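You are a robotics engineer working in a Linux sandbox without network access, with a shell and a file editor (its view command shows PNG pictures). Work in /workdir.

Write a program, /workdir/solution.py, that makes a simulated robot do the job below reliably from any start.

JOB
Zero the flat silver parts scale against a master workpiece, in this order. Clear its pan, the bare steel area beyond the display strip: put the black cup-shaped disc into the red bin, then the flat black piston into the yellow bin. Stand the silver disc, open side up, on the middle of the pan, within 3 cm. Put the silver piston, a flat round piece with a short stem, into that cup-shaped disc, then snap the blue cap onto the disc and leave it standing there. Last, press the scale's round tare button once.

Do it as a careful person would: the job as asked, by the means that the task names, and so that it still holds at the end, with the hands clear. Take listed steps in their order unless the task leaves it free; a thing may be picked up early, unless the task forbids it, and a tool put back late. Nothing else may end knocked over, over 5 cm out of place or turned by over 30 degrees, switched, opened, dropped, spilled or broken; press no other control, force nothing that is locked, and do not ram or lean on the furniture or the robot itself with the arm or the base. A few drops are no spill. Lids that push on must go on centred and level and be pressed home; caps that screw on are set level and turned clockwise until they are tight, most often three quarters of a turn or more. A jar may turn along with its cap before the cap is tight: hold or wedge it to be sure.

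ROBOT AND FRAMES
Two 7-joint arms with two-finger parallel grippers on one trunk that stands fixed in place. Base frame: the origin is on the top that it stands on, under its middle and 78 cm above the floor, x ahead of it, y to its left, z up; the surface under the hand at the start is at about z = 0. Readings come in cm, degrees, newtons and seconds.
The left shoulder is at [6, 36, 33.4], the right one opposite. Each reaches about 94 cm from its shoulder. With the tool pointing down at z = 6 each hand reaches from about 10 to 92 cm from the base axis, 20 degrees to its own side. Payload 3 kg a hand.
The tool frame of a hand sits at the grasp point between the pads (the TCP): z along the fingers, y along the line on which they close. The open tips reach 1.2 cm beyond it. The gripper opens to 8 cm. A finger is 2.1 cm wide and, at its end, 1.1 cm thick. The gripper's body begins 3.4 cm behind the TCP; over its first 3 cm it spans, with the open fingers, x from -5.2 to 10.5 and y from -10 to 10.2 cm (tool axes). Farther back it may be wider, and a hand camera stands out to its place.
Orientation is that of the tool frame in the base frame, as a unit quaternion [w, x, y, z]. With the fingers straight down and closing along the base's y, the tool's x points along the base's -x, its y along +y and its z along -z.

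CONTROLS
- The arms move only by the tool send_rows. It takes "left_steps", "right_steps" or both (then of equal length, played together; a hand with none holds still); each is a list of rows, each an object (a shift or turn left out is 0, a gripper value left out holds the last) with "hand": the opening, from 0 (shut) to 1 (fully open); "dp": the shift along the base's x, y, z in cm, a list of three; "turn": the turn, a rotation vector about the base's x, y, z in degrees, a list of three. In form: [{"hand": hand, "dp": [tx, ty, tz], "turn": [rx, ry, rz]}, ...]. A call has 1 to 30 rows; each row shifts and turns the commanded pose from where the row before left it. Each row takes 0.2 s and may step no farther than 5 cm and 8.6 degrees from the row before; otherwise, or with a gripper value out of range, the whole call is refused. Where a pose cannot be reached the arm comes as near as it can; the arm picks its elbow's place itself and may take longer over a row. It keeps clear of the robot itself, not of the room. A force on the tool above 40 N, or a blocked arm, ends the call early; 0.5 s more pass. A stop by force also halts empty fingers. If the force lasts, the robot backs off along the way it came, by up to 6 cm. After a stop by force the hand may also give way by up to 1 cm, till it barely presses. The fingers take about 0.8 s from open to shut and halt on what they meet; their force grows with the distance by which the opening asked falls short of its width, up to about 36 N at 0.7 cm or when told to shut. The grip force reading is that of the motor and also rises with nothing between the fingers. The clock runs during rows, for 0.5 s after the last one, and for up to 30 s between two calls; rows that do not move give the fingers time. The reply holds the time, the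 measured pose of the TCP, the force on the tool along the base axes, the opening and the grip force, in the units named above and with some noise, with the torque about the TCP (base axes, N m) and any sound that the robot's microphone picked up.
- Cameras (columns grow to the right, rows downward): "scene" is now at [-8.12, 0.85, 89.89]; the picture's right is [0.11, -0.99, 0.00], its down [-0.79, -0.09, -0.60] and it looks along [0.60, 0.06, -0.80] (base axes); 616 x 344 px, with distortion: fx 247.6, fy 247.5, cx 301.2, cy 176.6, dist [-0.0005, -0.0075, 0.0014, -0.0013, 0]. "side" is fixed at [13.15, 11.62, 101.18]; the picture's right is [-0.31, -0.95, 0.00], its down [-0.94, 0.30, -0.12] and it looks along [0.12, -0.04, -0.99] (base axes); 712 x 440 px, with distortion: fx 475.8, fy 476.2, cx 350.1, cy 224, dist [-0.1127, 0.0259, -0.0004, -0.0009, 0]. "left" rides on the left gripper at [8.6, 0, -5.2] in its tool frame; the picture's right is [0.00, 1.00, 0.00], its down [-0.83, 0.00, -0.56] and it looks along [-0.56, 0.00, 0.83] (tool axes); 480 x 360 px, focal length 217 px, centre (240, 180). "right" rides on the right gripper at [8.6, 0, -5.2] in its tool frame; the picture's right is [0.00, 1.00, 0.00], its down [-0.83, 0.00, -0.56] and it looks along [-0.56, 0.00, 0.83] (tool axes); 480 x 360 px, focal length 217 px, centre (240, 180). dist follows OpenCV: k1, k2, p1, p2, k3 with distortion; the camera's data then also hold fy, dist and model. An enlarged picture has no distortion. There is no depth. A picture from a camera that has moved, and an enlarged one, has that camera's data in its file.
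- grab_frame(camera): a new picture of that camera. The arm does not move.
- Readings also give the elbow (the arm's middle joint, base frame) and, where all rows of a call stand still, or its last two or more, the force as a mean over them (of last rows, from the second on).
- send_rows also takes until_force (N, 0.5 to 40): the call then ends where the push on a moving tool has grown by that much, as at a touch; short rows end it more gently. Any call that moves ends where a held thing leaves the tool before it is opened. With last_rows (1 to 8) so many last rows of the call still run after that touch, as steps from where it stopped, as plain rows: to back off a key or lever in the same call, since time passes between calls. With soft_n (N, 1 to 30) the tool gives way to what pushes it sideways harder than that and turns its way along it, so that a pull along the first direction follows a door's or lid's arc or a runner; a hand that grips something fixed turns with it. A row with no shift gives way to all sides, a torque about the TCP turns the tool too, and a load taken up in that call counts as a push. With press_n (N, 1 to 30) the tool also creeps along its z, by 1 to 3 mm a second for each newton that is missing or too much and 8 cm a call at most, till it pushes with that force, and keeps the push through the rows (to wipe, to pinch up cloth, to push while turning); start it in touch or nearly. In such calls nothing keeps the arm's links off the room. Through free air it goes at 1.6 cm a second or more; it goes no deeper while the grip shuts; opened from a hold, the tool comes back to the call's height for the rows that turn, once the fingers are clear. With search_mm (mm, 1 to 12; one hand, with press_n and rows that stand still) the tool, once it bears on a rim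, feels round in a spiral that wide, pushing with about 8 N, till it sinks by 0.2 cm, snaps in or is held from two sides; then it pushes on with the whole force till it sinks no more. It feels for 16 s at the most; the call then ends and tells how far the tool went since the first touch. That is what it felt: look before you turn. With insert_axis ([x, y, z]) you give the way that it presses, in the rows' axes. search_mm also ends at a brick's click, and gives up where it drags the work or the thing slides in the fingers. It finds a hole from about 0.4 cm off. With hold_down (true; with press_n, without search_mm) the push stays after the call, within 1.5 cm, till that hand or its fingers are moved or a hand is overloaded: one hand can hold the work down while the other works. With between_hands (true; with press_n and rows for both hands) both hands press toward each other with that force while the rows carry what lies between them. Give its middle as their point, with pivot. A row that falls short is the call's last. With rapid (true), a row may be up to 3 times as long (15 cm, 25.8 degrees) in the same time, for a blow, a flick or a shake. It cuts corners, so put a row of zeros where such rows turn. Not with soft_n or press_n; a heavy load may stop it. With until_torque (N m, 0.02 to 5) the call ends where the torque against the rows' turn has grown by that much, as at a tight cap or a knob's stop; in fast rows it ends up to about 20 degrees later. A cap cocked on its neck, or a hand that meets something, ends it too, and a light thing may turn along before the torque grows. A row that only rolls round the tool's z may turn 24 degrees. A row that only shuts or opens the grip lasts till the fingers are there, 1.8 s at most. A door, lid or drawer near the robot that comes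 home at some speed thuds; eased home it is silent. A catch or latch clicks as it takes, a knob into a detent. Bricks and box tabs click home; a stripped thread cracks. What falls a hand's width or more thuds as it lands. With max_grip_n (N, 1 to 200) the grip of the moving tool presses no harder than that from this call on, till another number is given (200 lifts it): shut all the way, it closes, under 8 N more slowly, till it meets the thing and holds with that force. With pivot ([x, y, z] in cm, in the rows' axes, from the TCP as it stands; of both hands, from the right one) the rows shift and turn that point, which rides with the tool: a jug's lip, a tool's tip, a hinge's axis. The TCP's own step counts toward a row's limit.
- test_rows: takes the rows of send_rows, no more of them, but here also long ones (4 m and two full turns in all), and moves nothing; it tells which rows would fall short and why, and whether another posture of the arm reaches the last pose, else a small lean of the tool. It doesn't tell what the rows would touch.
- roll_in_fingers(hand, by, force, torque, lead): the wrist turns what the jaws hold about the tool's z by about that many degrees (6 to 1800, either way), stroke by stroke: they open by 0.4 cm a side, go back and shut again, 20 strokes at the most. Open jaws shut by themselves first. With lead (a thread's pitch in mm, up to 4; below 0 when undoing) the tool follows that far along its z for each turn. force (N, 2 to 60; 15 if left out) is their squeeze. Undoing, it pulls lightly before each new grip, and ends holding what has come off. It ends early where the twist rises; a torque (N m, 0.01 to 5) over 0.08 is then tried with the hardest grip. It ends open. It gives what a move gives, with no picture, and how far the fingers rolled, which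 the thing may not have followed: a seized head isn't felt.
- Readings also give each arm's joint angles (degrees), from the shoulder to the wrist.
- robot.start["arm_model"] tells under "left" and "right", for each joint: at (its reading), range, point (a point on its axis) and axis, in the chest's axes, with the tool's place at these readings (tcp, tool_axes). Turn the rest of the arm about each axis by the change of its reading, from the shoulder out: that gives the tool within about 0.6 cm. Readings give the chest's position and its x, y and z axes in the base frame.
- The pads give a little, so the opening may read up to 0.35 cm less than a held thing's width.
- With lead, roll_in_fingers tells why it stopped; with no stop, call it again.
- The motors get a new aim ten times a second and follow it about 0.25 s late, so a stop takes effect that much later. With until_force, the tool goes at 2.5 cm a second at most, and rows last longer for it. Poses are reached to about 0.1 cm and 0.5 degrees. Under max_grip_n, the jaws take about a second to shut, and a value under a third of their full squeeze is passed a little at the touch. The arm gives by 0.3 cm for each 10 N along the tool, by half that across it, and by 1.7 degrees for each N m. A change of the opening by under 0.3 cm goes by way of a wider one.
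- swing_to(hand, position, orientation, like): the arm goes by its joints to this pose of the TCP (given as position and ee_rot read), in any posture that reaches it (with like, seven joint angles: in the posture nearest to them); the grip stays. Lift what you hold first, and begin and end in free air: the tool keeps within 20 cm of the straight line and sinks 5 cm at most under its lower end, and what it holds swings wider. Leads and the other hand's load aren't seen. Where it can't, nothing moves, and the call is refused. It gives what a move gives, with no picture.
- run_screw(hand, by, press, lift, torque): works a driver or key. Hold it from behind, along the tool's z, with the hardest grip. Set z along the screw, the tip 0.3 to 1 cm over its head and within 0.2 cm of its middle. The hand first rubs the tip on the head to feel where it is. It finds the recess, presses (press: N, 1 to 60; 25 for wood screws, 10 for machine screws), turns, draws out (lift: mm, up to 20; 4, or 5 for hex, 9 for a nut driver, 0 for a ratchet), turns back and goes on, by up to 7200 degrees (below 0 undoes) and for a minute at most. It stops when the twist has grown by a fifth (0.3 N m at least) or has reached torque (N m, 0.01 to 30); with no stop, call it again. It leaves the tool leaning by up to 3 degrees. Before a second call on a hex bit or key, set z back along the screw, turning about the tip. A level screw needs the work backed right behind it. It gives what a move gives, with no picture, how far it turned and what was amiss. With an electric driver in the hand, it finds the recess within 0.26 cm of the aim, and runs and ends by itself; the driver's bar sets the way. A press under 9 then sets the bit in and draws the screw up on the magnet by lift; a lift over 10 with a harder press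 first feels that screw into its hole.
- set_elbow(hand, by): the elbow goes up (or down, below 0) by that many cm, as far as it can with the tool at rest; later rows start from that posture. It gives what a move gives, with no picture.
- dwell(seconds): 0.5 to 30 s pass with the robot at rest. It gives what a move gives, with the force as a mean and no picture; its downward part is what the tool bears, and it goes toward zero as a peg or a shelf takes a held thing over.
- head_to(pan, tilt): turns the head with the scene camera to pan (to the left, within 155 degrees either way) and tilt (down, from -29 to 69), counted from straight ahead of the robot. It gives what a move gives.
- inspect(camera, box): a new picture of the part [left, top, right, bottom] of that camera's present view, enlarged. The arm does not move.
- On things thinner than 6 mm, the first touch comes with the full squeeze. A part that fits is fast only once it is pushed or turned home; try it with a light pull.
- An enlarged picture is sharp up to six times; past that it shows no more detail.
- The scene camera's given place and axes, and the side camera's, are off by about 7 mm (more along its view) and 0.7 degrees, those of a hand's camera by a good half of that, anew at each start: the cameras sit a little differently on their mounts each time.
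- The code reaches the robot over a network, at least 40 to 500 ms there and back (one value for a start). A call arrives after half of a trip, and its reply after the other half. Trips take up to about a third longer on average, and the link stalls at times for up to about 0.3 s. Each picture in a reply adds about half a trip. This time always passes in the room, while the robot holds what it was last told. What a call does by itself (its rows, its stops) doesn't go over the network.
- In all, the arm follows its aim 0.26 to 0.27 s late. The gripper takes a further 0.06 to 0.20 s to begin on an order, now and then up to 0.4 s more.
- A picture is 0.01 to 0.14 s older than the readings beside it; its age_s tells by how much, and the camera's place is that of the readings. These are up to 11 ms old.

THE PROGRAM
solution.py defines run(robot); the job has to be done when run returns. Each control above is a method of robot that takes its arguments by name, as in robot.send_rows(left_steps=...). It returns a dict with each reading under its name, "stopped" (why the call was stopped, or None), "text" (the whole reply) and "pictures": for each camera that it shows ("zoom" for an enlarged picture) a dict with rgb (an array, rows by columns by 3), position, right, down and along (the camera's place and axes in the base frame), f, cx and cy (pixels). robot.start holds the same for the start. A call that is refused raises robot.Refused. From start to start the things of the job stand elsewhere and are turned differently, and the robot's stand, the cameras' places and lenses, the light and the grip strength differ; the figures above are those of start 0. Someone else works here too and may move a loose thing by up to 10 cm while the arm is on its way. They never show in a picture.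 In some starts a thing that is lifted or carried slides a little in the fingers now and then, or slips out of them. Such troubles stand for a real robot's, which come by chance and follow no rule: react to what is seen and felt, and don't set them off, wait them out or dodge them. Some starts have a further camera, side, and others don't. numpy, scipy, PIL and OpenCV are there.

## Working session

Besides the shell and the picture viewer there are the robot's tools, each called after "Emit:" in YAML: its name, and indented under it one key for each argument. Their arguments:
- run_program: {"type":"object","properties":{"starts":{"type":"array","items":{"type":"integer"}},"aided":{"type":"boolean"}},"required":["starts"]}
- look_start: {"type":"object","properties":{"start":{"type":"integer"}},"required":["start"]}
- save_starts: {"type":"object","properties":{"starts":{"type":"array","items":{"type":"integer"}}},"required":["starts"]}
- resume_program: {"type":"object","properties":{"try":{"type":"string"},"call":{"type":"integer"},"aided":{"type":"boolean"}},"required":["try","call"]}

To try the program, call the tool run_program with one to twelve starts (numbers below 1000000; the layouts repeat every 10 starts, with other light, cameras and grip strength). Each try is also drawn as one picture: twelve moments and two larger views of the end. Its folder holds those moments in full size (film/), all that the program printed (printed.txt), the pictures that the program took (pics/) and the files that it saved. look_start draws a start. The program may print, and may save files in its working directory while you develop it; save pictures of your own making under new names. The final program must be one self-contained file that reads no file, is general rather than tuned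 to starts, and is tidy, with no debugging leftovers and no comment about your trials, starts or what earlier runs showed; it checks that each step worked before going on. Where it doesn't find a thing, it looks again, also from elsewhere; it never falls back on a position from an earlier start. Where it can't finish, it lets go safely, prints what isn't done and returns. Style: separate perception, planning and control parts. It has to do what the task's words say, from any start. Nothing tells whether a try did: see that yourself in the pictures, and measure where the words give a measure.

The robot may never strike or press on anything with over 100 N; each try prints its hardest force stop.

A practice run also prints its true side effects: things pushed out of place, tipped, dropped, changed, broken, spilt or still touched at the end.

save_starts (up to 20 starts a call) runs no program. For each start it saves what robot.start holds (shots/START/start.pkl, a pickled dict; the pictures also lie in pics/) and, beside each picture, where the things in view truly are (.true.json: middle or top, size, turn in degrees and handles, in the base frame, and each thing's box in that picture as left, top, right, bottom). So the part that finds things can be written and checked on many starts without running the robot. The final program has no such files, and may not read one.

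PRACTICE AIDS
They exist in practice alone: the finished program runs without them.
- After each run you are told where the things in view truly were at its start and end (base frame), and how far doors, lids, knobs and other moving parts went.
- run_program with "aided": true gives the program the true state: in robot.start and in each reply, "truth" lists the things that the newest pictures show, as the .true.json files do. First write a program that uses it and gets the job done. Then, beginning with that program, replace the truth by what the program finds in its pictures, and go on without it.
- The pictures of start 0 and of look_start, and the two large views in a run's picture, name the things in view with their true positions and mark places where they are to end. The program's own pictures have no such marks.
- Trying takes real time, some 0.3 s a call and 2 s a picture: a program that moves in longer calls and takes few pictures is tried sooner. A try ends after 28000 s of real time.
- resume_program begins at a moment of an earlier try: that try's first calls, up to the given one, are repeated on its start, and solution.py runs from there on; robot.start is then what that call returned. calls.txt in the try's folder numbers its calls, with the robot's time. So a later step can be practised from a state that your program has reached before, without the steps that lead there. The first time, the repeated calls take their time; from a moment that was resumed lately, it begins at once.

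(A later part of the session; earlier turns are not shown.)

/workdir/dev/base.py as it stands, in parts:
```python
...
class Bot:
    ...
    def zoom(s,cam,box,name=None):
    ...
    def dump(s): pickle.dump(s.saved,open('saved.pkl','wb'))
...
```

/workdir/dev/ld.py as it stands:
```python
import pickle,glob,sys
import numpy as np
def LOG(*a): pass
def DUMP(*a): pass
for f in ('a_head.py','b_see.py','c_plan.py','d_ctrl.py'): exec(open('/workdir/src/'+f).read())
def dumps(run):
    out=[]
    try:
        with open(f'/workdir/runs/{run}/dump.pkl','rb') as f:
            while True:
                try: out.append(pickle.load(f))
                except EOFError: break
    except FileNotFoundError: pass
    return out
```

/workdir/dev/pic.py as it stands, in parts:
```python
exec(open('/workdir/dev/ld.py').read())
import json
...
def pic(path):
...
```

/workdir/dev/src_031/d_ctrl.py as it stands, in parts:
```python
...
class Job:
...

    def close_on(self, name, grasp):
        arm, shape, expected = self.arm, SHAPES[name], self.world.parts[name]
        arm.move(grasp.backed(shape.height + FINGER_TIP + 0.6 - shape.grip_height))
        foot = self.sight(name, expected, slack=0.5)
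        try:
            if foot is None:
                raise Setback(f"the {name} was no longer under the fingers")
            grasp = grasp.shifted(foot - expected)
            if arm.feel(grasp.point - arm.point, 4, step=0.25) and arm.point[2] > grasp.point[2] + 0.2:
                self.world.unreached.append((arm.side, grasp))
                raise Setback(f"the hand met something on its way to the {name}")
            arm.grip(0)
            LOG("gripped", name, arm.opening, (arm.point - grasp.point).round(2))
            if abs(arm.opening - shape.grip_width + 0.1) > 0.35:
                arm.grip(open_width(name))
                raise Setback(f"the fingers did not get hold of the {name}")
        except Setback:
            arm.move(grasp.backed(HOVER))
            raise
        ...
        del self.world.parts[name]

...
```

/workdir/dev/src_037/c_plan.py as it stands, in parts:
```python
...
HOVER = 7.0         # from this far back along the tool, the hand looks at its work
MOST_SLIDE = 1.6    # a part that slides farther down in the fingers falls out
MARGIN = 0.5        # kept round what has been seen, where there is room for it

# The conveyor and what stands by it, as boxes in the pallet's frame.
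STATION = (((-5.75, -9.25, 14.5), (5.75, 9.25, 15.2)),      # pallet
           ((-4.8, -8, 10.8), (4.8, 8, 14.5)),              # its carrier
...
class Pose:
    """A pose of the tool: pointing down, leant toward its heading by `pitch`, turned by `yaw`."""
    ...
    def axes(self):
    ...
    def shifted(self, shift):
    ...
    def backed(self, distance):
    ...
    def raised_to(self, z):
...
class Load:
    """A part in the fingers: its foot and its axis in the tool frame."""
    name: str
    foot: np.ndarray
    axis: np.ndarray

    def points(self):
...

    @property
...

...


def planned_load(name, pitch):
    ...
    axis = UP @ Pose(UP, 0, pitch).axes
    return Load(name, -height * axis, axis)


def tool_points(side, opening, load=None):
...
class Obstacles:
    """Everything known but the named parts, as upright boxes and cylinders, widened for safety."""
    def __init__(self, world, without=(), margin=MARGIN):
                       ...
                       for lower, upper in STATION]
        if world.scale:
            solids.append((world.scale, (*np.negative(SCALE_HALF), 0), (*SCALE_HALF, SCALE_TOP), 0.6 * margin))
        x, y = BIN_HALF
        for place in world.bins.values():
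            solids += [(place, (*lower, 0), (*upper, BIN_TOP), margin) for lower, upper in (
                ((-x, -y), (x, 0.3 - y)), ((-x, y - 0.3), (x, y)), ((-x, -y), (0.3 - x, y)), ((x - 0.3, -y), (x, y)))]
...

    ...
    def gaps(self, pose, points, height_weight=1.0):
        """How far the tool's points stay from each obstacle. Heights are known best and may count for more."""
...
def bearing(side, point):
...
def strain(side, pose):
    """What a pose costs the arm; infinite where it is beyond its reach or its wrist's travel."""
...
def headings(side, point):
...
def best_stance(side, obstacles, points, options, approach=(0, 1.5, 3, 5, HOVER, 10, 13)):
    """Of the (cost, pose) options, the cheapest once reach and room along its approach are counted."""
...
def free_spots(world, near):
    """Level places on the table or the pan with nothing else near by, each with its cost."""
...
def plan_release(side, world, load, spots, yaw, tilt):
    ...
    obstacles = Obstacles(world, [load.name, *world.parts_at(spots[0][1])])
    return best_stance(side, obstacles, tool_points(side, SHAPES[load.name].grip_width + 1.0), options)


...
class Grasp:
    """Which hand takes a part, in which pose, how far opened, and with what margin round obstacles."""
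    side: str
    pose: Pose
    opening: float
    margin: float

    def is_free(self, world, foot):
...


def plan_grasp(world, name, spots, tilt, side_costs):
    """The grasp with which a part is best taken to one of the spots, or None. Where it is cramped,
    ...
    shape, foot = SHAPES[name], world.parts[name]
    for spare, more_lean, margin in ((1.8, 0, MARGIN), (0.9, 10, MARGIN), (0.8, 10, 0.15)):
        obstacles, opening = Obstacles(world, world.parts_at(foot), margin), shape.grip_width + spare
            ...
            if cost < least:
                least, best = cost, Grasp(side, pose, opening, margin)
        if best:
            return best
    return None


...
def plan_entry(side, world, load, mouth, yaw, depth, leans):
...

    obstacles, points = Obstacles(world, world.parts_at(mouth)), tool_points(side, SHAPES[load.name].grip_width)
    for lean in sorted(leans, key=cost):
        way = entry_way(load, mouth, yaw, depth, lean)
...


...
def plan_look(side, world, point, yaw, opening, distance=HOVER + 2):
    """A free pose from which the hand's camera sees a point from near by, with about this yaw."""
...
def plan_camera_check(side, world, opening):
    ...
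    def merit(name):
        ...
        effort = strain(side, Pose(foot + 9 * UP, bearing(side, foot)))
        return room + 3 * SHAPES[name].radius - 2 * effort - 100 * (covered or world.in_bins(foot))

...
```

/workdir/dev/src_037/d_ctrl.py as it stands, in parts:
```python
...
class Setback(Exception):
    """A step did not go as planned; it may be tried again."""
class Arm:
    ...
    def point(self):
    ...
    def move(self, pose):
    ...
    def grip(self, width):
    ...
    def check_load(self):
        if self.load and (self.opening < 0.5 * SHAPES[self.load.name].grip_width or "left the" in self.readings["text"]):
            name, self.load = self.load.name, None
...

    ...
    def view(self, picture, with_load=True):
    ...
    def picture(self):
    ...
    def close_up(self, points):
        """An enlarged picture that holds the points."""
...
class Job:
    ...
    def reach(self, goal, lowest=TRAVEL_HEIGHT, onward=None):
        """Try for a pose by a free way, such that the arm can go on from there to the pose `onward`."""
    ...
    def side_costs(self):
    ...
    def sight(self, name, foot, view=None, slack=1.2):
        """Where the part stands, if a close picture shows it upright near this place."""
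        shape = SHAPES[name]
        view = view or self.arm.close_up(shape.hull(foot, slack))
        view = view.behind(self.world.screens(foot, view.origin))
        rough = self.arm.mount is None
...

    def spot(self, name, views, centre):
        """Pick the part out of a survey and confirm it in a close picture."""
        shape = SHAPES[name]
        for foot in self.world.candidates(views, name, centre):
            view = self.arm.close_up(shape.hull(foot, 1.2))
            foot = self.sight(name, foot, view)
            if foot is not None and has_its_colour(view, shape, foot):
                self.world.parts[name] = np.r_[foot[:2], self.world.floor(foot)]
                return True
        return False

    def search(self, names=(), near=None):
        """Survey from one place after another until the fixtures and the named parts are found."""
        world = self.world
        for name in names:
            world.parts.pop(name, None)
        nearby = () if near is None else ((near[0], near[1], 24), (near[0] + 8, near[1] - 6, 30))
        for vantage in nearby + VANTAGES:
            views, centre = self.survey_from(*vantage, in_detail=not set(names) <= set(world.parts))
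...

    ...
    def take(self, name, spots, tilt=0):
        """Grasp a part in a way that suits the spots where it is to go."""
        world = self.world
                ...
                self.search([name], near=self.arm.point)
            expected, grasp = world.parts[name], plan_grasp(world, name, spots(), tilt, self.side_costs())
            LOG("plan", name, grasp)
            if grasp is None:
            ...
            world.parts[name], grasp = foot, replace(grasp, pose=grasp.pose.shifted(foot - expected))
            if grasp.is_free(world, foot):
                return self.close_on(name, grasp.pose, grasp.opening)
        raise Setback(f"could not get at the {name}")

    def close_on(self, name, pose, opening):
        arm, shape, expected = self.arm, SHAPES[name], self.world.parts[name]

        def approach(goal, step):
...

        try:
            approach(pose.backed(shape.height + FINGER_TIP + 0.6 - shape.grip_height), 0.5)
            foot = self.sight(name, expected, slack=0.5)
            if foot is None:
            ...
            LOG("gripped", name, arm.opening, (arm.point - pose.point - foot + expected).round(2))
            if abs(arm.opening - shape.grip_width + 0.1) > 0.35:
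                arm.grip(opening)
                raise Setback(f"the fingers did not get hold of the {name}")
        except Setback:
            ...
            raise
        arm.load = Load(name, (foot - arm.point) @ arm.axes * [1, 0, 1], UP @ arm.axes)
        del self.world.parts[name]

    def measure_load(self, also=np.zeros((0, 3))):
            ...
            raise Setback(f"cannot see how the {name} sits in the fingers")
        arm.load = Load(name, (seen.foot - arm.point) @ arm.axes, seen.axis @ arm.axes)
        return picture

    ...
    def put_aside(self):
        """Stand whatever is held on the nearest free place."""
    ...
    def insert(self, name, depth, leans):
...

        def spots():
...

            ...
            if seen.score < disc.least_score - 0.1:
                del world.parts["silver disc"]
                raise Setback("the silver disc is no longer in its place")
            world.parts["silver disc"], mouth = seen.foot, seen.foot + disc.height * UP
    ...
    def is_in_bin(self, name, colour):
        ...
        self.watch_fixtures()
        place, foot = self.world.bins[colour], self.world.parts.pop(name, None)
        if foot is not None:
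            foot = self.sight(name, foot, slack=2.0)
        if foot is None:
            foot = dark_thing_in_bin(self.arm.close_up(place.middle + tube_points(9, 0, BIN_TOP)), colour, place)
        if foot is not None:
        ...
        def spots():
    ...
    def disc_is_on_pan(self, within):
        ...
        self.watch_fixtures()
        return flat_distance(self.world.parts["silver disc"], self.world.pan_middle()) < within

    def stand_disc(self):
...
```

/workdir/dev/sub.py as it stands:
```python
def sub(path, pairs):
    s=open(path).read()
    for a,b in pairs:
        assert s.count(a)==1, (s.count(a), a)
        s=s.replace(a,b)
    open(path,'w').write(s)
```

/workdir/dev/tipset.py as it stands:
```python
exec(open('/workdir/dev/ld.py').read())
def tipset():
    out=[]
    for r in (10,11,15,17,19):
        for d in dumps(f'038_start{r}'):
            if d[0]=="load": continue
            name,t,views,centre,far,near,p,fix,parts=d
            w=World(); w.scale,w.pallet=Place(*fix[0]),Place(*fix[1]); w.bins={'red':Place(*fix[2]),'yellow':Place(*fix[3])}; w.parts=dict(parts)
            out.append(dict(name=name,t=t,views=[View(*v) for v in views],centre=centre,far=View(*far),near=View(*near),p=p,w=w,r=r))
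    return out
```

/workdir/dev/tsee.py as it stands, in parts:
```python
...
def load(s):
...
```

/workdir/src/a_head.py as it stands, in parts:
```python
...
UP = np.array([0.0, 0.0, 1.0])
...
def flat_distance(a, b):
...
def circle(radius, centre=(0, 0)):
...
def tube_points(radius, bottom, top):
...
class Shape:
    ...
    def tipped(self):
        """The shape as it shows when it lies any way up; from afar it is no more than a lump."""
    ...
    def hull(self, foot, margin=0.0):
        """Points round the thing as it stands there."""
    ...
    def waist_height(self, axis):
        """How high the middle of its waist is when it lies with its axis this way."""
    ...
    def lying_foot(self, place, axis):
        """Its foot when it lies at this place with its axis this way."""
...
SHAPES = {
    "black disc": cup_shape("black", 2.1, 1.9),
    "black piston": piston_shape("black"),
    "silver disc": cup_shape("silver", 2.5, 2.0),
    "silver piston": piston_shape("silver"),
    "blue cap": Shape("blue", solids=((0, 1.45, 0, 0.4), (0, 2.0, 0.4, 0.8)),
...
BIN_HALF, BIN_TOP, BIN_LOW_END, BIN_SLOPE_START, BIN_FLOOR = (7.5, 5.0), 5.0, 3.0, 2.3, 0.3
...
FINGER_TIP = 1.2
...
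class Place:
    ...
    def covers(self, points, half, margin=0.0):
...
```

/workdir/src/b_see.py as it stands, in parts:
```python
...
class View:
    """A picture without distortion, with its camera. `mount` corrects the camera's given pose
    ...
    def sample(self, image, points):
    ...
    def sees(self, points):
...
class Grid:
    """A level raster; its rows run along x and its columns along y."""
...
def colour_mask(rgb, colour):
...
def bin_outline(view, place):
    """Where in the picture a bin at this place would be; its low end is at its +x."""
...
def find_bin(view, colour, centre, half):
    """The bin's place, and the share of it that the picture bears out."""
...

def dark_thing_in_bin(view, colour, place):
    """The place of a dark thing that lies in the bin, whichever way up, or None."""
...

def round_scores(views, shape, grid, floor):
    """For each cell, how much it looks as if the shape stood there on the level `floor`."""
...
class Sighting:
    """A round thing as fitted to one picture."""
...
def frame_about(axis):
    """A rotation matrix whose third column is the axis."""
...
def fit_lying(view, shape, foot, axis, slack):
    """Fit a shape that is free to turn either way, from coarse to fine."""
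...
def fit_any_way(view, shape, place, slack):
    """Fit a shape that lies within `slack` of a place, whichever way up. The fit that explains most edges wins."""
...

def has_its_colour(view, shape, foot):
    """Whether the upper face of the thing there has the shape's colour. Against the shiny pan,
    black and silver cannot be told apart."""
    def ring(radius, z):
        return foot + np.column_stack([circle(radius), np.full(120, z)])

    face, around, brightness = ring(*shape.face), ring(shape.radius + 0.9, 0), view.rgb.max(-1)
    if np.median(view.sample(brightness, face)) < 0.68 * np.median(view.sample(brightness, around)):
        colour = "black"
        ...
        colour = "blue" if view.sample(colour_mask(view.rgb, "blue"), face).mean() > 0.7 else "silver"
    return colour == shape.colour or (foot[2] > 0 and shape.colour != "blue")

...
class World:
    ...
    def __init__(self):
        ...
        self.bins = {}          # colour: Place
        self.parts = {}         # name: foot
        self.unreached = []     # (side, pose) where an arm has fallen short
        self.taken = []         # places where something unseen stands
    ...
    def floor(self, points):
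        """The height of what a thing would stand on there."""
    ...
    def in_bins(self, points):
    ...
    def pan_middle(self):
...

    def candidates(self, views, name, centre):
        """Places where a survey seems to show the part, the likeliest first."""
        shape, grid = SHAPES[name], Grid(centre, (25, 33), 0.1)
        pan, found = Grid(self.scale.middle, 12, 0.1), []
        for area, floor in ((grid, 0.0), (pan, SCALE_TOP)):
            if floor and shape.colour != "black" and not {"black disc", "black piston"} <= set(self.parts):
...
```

```bash
cd /workdir; grep -H -B3 -A1 "dark area" runs/*/log.txt | grep -v " J " | grep -v -- "-J " | cut -c1-170 | tail -70
```

```text
runs/037_start11/log.txt:dark area 0.0
--
runs/037_start11/log.txt-follow yellow (36.0,-24.1,-3) 1.0 0.0
runs/037_start11/log.txt-scale (26.6,-0.9,0) 0.1 (37.4,-3.0,19) 0.08
runs/037_start11/log.txt:dark area 0.0
--
runs/037_start11/log.txt-follow yellow (35.9,-24.1,-4) 1.0 0.0
runs/037_start11/log.txt-scale (26.6,-0.8,0) 0.1 (37.4,-3.0,19) 0.08
runs/037_start11/log.txt:dark area 0.0
--
runs/037_start12/log.txt-follow red (28.6,18.9,285) 1.0 0.0
runs/037_start12/log.txt-scale (21.6,-3.9,1) 0.06 (30.1,3.5,16) 0.09
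runs/037_start12/log.txt:dark area 0.0
--
runs/037_start12/log.txt-follow yellow (39.7,-29.3,172) 1.0 0.0
runs/037_start12/log.txt-scale (21.9,-5.1,0) 0.14 (22.3,-6.7,-1) 0.13
runs/037_start12/log.txt:dark area 6.120000000000001
runs/037_start12/log.txt-plan silver disc Grasp(side='right', pose=Pose(point=array([16.33669464,  8.89489635,  2.        ]), yaw=(60.0), pitch=(-5.0)), opening=5.8, marg
--
runs/037_start13/log.txt-follow red (26.6,27.0,190) 1.0 0.0
runs/037_start13/log.txt-scale (18.6,6.7,0) 0.0 (28.4,14.1,10) 0.1
runs/037_start13/log.txt:dark area 1.0300000000000002
--
runs/037_start13/log.txt-follow red (26.5,27.1,190) 1.0 0.0
runs/037_start13/log.txt-scale (19.3,6.3,1) 0.13 (29.0,13.0,16) 0.14
runs/037_start13/log.txt:dark area 0.3600000000000001
--
runs/037_start13/log.txt-follow red (26.5,27.1,190) 1.0 0.0
runs/037_start13/log.txt-scale (19.2,6.3,1) 0.13 (29.1,13.0,16) 0.14
runs/037_start13/log.txt:dark area 0.30000000000000004
--
runs/037_start13/log.txt-follow red (26.5,27.0,190) 1.0 0.0
runs/037_start13/log.txt-scale (19.2,6.3,1) 0.12 (29.2,13.0,15) 0.14
runs/037_start13/log.txt:dark area 0.0
--
runs/037_start13/log.txt-follow red (26.5,27.0,190) 1.0 0.0
runs/037_start13/log.txt-scale (19.2,6.2,1) 0.12 (29.1,13.0,16) 0.14
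runs/037_start13/log.txt:dark area 0.0
--
runs/037_start15/log.txt-follow red (29.1,24.3,209) 1.0 0.0
runs/037_start15/log.txt-scale (1.3,-27.9,3) 0.0 (28.3,9.1,16) 0.05
runs/037_start15/log.txt:dark area 0.0
--
runs/037_start15/log.txt-follow yellow (37.4,-34.8,353) 0.98 0.0
runs/037_start15/log.txt-scale (13.7,-15.6,-1) 0.0 (34.8,-9.9,-2) 0.0
runs/037_start15/log.txt:dark area 8.820000000000002
runs/037_start15/log.txt-plan silver disc Grasp(side='right', pose=Pose(point=array([14.11012173, 10.91416701,  2.        ]), yaw=(80.0), pitch=(0.0)), opening=5.8, margi
--
runs/037_start17/log.txt-follow red (38.2,28.0,21) 1.0 0.0
runs/037_start17/log.txt-scale (9.5,-24.1,2) 0.0 (34.7,13.4,8) 0.07
runs/037_start17/log.txt:dark area 1.2700000000000002
--
runs/037_start17/log.txt-follow red (38.1,28.0,21) 1.0 0.0
runs/037_start17/log.txt-scale (34.4,1.5,-3) 0.09 (32.8,4.0,-23) 0.08
runs/037_start17/log.txt:dark area 1.2900000000000003
--
runs/037_start17/log.txt-follow red (38.1,28.0,20) 1.0 0.0
runs/037_start17/log.txt-scale (34.4,1.5,-3) 0.09 (42.2,8.0,4) 0.08
runs/037_start17/log.txt:dark area 0.7200000000000002
--
runs/037_start17/log.txt-follow red (38.1,28.0,21) 1.0 0.0
runs/037_start17/log.txt-scale (34.4,1.5,-3) 0.09 (32.8,4.1,-24) 0.08
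runs/037_start17/log.txt:dark area 2.2900000000000005
runs/037_start17/log.txt-plan black piston Grasp(side='right', pose=Pose(point=array([37.3465336 ,  6.32885786,  3.77      ]), yaw=(50.0), pitch=(0.0)), opening=2.6, marg
--
runs/037_start17/log.txt-follow red (38.1,30.6,292) 0.79 0.0
runs/037_start17/log.txt-follow yellow (47.8,-24.4,165) 1.0 0.0
runs/037_start17/log.txt-scale (35.0,1.1,0) 0.22 (35.0,1.1,0) 0.22
runs/037_start17/log.txt:dark area 6.520000000000001
runs/037_start17/log.txt-plan silver disc Grasp(side='right', pose=Pose(point=array([35.23720444, 14.0457975 ,  2.        ]), yaw=(70.0), pitch=(0.0)), opening=5.8, margi
```

```bash
cd /workdir; cat dev/pic.py; ls runs/037_start17/pics | head -8; cat > /tmp/t4.py <<'E'
exec(open('/workdir/dev/ld.py').read())
exec(open('/workdir/dev/pic.py').read())
import glob,json
ims=[];names=[]
for f in sorted(glob.glob('/workdir/runs/037_start*/pics/*zoom.png')):
    rgb=cv2.imread(f)[...,::-1]
    j=json.load(open(f[:-4]+'.json'))
    for c in('red','yellow'):
        m=colour_mask(np.ascontiguousarray(rgb),c)
        if m.mean()>0.15 and j['f']<500 and m[rgb.shape[0]//3:-rgb.shape[0]//3,rgb.shape[1]//3:-rgb.shape[1]//3].mean()>0.6:
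            a=cv2.resize(rgb,(240,180),interpolation=cv2.INTER_AREA).copy(); cv2.putText(a,f"{len(ims)} {f.split('/')[3][9:]} {f.split('/')[-1][:4]} {j['f']:.0f}",(2,12),0,0.42,(0,255,255),1); ims.append(a); names.append((f,c))
pickle.dump(names,open('/tmp/binpics.pkl','wb')); print(len(ims))
ims=ims[:36]
while len(ims)%6: ims.append(ims[0]*0)
cv2.imwrite('/tmp/bins.png',np.vstack([np.hstack(ims[i:i+6]) for i in range(0,len(ims),6)])[...,::-1])
E
python /tmp/t4.py
```

```text
exec(open('/workdir/dev/ld.py').read())
import json
from PIL import Image
def pic(path):
    j=json.load(open(path[:-4]+'.json')); j={k:(np.array(v) if isinstance(v,list) and k in('position','right','down','along') else v) for k,v in j.items()}
    j['rgb']=np.array(Image.open(path).convert('RGB')); return j
if __name__=='__main__':
  for f in sorted(glob.glob('/workdir/runs/037_start17/pics/*zoom.png')):
    p=pic(f)
    if colour_mask(p['rgb'],'red').mean()>0.12 and p['position'][2]<24: print(f.split('/')[-1],p['position'].round(0),round(p['f']))
000_left.json
000_left.png
000_right.json
000_right.png
000_scene.json
000_scene.png
000_side.json
000_side.png
077_zoom.png [38. 19. 20.] 362
176_zoom.png [30. 28. 20.] 353
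271_zoom.png [29. 28. 20.] 357
365_zoom.png [29. 28. 20.] 358
24
```

View /tmp/bins.png

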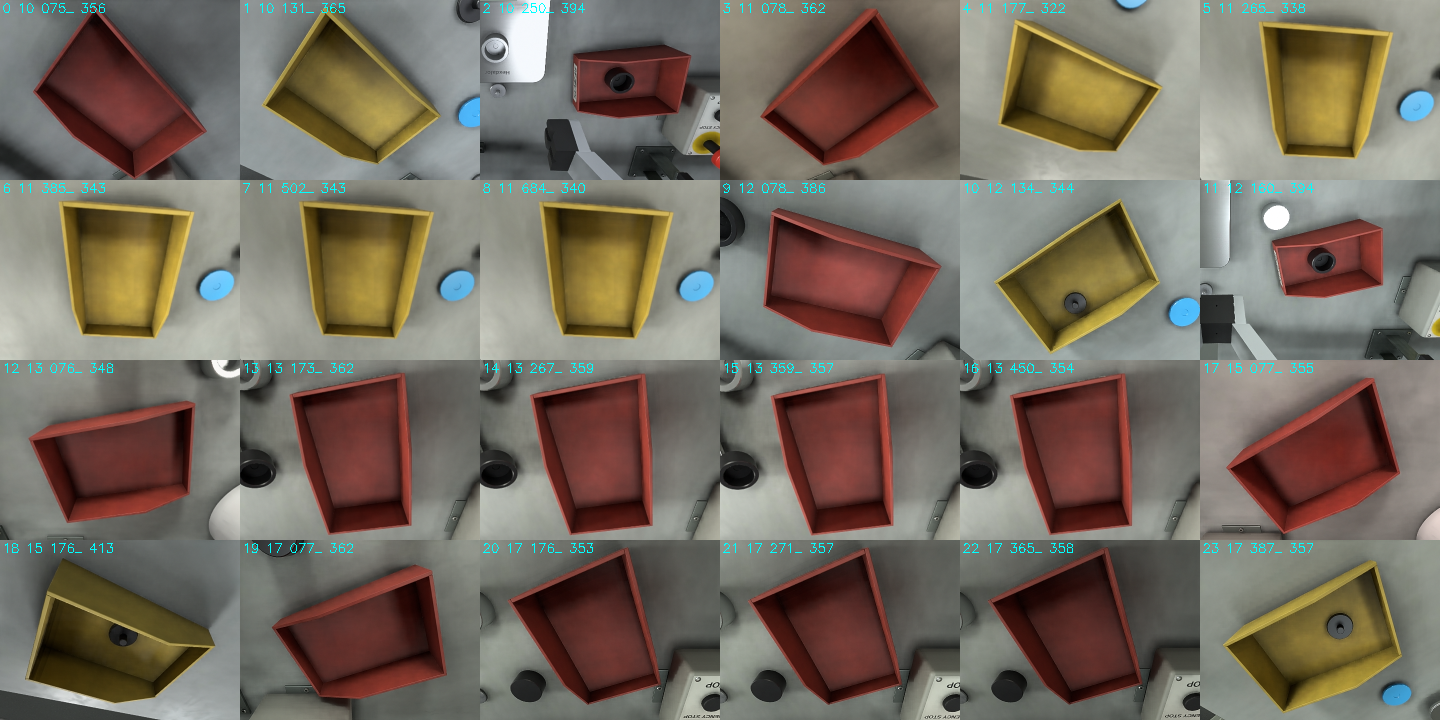

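```bash
cd /workdir; cat > /tmp/e2.py <<'E'
exec(open('/workdir/dev/sub.py').read())
s=open('/workdir/src/b_see.py').read()
a=s.index('def dark_thing_in_bin'); b=s.index('def round_scores')
s=s[:a]+'''def black_thing_in_bin(view, place):
    """The place of a black thing that lies in the bin, whichever way up, or None. Shadows keep the bin's colour."""
    grid = Grid(place.middle, 9, 0.1)
    points = grid.points(BIN_FLOOR + 0.8)
    rgb = view.sample(cv2.GaussianBlur(view.rgb, (0, 0), 1.2), points).astype(float)
    black = place.covers(points, BIN_HALF, -0.3) & view.sees(points) & (rgb.min(-1) > 0.55 * rgb.max(-1))
    black &= view.sample(bin_outline(view, place).astype(np.uint8), points) > 0
    blobs = cv2.connectedComponents(cv2.morphologyEx(black.astype(np.uint8), cv2.MORPH_OPEN, np.ones((8, 8))))[1]
    largest = max((blobs == k for k in range(1, blobs.max() + 1)), key=np.sum, default=blobs > 0)
    LOG("dark area", largest.sum() * grid.step ** 2)
    return grid.points(BIN_FLOOR)[largest].mean(0) if largest.sum() * grid.step ** 2 > 2.0 else None


'''+s[b:]
open('/workdir/src/b_see.py','w').write(s)
E
python /tmp/e2.py; cat > /tmp/t5.py <<'E'
__name__='x'
exec(open('/workdir/dev/pic.py').read())
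def LOG(*a): print('   ',*a,end=' ')
for k,(f,c) in enumerate(pickle.load(open('/tmp/binpics.pkl','rb'))):
    v=View(pic(f)); ctr=v.origin+v.axes[:,2]*(-v.origin[2]/v.axes[2,2])
    place,share=find_bin(v,c,ctr,20)
    r=black_thing_in_bin(v,place); print(k,c,place,round(share,2),r if r is None else r.round(1))
E
python /tmp/t5.py
```

```text
    dark area 0.0 0 red (39.4,31.5,276) 1.0 None
    dark area 1.0900000000000003 1 yellow (49.4,-13.2,88) 1.0 None
    dark area 14.880000000000003 2 red (39.7,31.5,276) 0.51 [40.5 31.9  0.3]
    dark area 0.0 3 red (30.6,30.5,11) 1.0 None
    dark area 0.0 4 yellow (35.4,-23.7,356) 1.0 None
    dark area 0.0 5 yellow (35.4,-24.4,-4) 1.0 None
    dark area 0.0 6 yellow (35.4,-24.3,356) 1.0 None
    dark area 0.0 7 yellow (35.4,-24.4,-4) 1.0 None
    dark area 0.0 8 yellow (35.4,-24.4,-4) 1.0 None
    dark area 0.0 9 red (29.3,19.0,285) 1.0 None
    dark area 6.610000000000001 10 yellow (41.1,-29.1,351) 1.0 [ 42.9 -27.1   0.3]
    dark area 16.050000000000004 11 red (29.0,18.2,286) 0.75 [29.9 18.8  0.3]
    dark area 1.3200000000000003 12 red (26.4,26.7,189) 1.0 None
    dark area 0.0 13 red (26.2,27.3,189) 1.0 None
    dark area 0.0 14 red (26.2,27.3,189) 1.0 None
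    dark area 0.0 15 red (26.2,27.3,189) 1.0 None
    dark area 0.0 16 red (26.2,27.3,189) 1.0 None
    dark area 0.0 17 red (28.5,24.4,208) 1.0 None
    dark area 5.7200000000000015 18 yellow (37.4,-34.5,353) 1.0 [ 37.7 -33.5   0.3]
    dark area 0.0 19 red (38.6,28.1,20) 1.0 None
    dark area 0.0 20 red (38.2,27.5,20) 1.0 None
    dark area 0.0 21 red (38.2,27.5,20) 1.0 None
    dark area 0.0 22 red (38.2,27.5,20) 1.0 None
    dark area 6.840000000000002 23 yellow (48.2,-24.7,165) 1.0 [ 45.9 -24.3   0.3]
```

```bash
cd /workdir; cat > /tmp/e3.py <<'E'
exec(open('/workdir/dev/sub.py').read())
sub('/workdir/src/b_see.py',[
('''    black = place.covers(points, BIN_HALF, -0.3) & view.sees(points) & (rgb.min(-1) > 0.55 * rgb.max(-1))
    black &= view.sample(bin_outline(view, place).astype(np.uint8), points) > 0
''','''    past_walls = points + (view.origin - points) * (BIN_LOW_END - points[..., 2:]) / (view.origin[2] - points[..., 2:])
    inside = place.covers(points, BIN_HALF, -0.3) & place.covers(past_walls, BIN_HALF, -0.3) & view.sees(points)
    black = inside & (rgb.min(-1) > 0.55 * rgb.max(-1))
'''),
# colour with axis
('''def has_its_colour(view, shape, foot):
    """Whether the upper face of the thing there has the shape's colour. Against the shiny pan,
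    black and silver cannot be told apart."""
    def ring(radius, z):
        return foot + np.column_stack([circle(radius), np.full(120, z)])

    face, around, brightness = ring(*shape.face), ring(shape.radius + 0.9, 0), view.rgb.max(-1)
''','''def has_its_colour(view, shape, place, axis=UP):
    """Whether the thing that stands or lies there has the shape's colour. Against the shiny pan,
    black and silver cannot be told apart."""
    def ring(radius, z):
        return np.column_stack([circle(radius), np.full(120, z)])

    face = shape.lying_foot(place, axis) + ring(*shape.face) @ frame_about(axis).T
    around, brightness = place + ring(shape.radius + 0.9, 0), view.rgb.max(-1)
'''),
('''(foot[2] > 0 and shape.colour != "blue")''','''(place[2] > 0 and shape.colour != "blue")'''),
('''        self.parts = {}         # name: foot
''','''        self.parts = {}         # name: its foot or, if it has tipped, the place under its waist
        self.tipped = {}        # name: axis
'''),
('''    def candidates(self, views, name, centre):
        """Places where a survey seems to show the part, the likeliest first."""
        shape, grid = SHAPES[name], Grid(centre, (25, 33), 0.1)
        pan, found = Grid(self.scale.middle, 12, 0.1), []
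''','''    def forget(self, name):
        self.tipped.pop(name, None)
        return self.parts.pop(name, None)

    def candidates(self, views, name, shape, centre):
        """Places where a survey seems to show the part in this shape, the likeliest first."""
        grid, pan, found = Grid(centre, (25, 33), 0.1), Grid(self.scale.middle, 12, 0.1), []
'''),
])
E
python /tmp/e3.py; python /tmp/t5.py | awk '{printf "%s:%.1f ",$4,$3}'; cat > /tmp/t6.py <<'E'
exec(open('/workdir/dev/tipset.py').read())
for k,s in enumerate(tipset()):
    name=s['name']; c=np.array(s['t']['centre']); w=s['w']
    cs=w.candidates(s['views'],name,SHAPES[name].tipped,s['centre'])
    print(k,name,s['t']['tilt'],[(round(flat_distance(f,c),1),f.round().tolist()) for f in cs])
E
python /tmp/t6.py
```

```text
0:0.0 1:1.1 2:14.9 3:0.0 4:0.0 5:0.0 6:0.0 7:0.0 8:0.0 9:0.0 10:6.6 11:16.1 12:1.3 13:0.0 14:0.0 15:0.0 16:0.0 17:0.0 18:5.7 19:0.0 20:0.0 21:0.0 22:0.0 23:6.8 0 black disc 90 [(0.7, [19.0, 20.0, 0.0])]
1 black piston 64 [(11.1, [25.0, 12.0, 2.0]), (0.4, [29.0, 2.0, 0.0]), (17.7, [45.0, -7.0, 0.0])]
2 silver disc 90 [(29.0, [45.0, 50.0, 0.0]), (31.3, [53.0, 49.0, 0.0]), (0.4, [37.0, 22.0, 0.0])]
3 black disc 31 [(0.3, [22.0, 9.0, 0.0]), (14.8, [31.0, -3.0, 2.0]), (24.1, [6.0, 28.0, 0.0])]
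4 black piston 0 [(0.3, [27.0, -8.0, 2.0]), (0.4, [27.0, -9.0, 0.0]), (8.8, [20.0, -3.0, 2.0])]
5 silver disc 180 [(0.2, [31.0, 15.0, 0.0]), (26.0, [36.0, -11.0, 0.0])]
6 silver piston 0 [(0.6, [39.0, 3.0, 0.0]), (20.2, [20.0, -3.0, 2.0])]
7 blue cap 26 [(0.1, [32.0, 9.0, 0.0])]
8 black disc 180 [(0.1, [30.0, 13.0, 0.0])]
9 black piston 136 [(15.9, [20.0, -4.0, 2.0]), (13.0, [20.0, -1.0, 2.0]), (0.1, [28.0, 10.0, 0.0])]
10 silver disc 90 [(0.8, [27.0, -14.0, 0.0]), (24.1, [38.0, 7.0, 0.0]), (12.0, [20.0, -5.0, 2.0])]
11 silver piston 0 [(0.5, [39.0, 8.0, 0.0]), (21.1, [20.0, -1.0, 2.0]), (12.1, [50.0, 2.0, 0.0])]
12 blue cap 0 [(0.9, [36.0, -14.0, 0.0])]
13 black disc 30 [(11.9, [29.0, 2.0, 2.0]), (0.4, [34.0, -9.0, 0.0]), (10.2, [44.0, -10.0, 0.0])]
14 black piston 137 [(0.4, [30.0, 12.0, 0.0]), (12.5, [28.0, -0.0, 2.0]), (26.1, [44.0, -10.0, 0.0])]
15 silver disc 90 [(26.1, [44.0, -10.0, 0.0]), (0.4, [41.0, 16.0, 0.0]), (18.7, [54.0, 3.0, 0.0])]
16 silver piston 180 [(0.0, [38.0, 13.0, 0.0]), (20.2, [55.0, 2.0, 0.0]), (16.3, [29.0, -0.0, 2.0])]
17 blue cap 0 [(1.3, [44.0, -10.0, 0.0])]
18 black disc 180 [(0.2, [21.0, 7.0, 0.0])]
19 black piston 0 [(0.4, [37.0, 5.0, 0.0]), (22.6, [20.0, -9.0, 2.0]), (20.6, [21.0, -6.0, 2.0])]
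20 silver disc 90 [(0.5, [27.0, 4.0, 0.0])]
21 silver piston 45 [(11.0, [20.0, -9.0, 2.0]), (7.6, [20.0, -6.0, 2.0]), (0.3, [22.0, 1.0, 0.0])]
22 blue cap 40 [(0.1, [30.0, -17.0, 0.0])]
```

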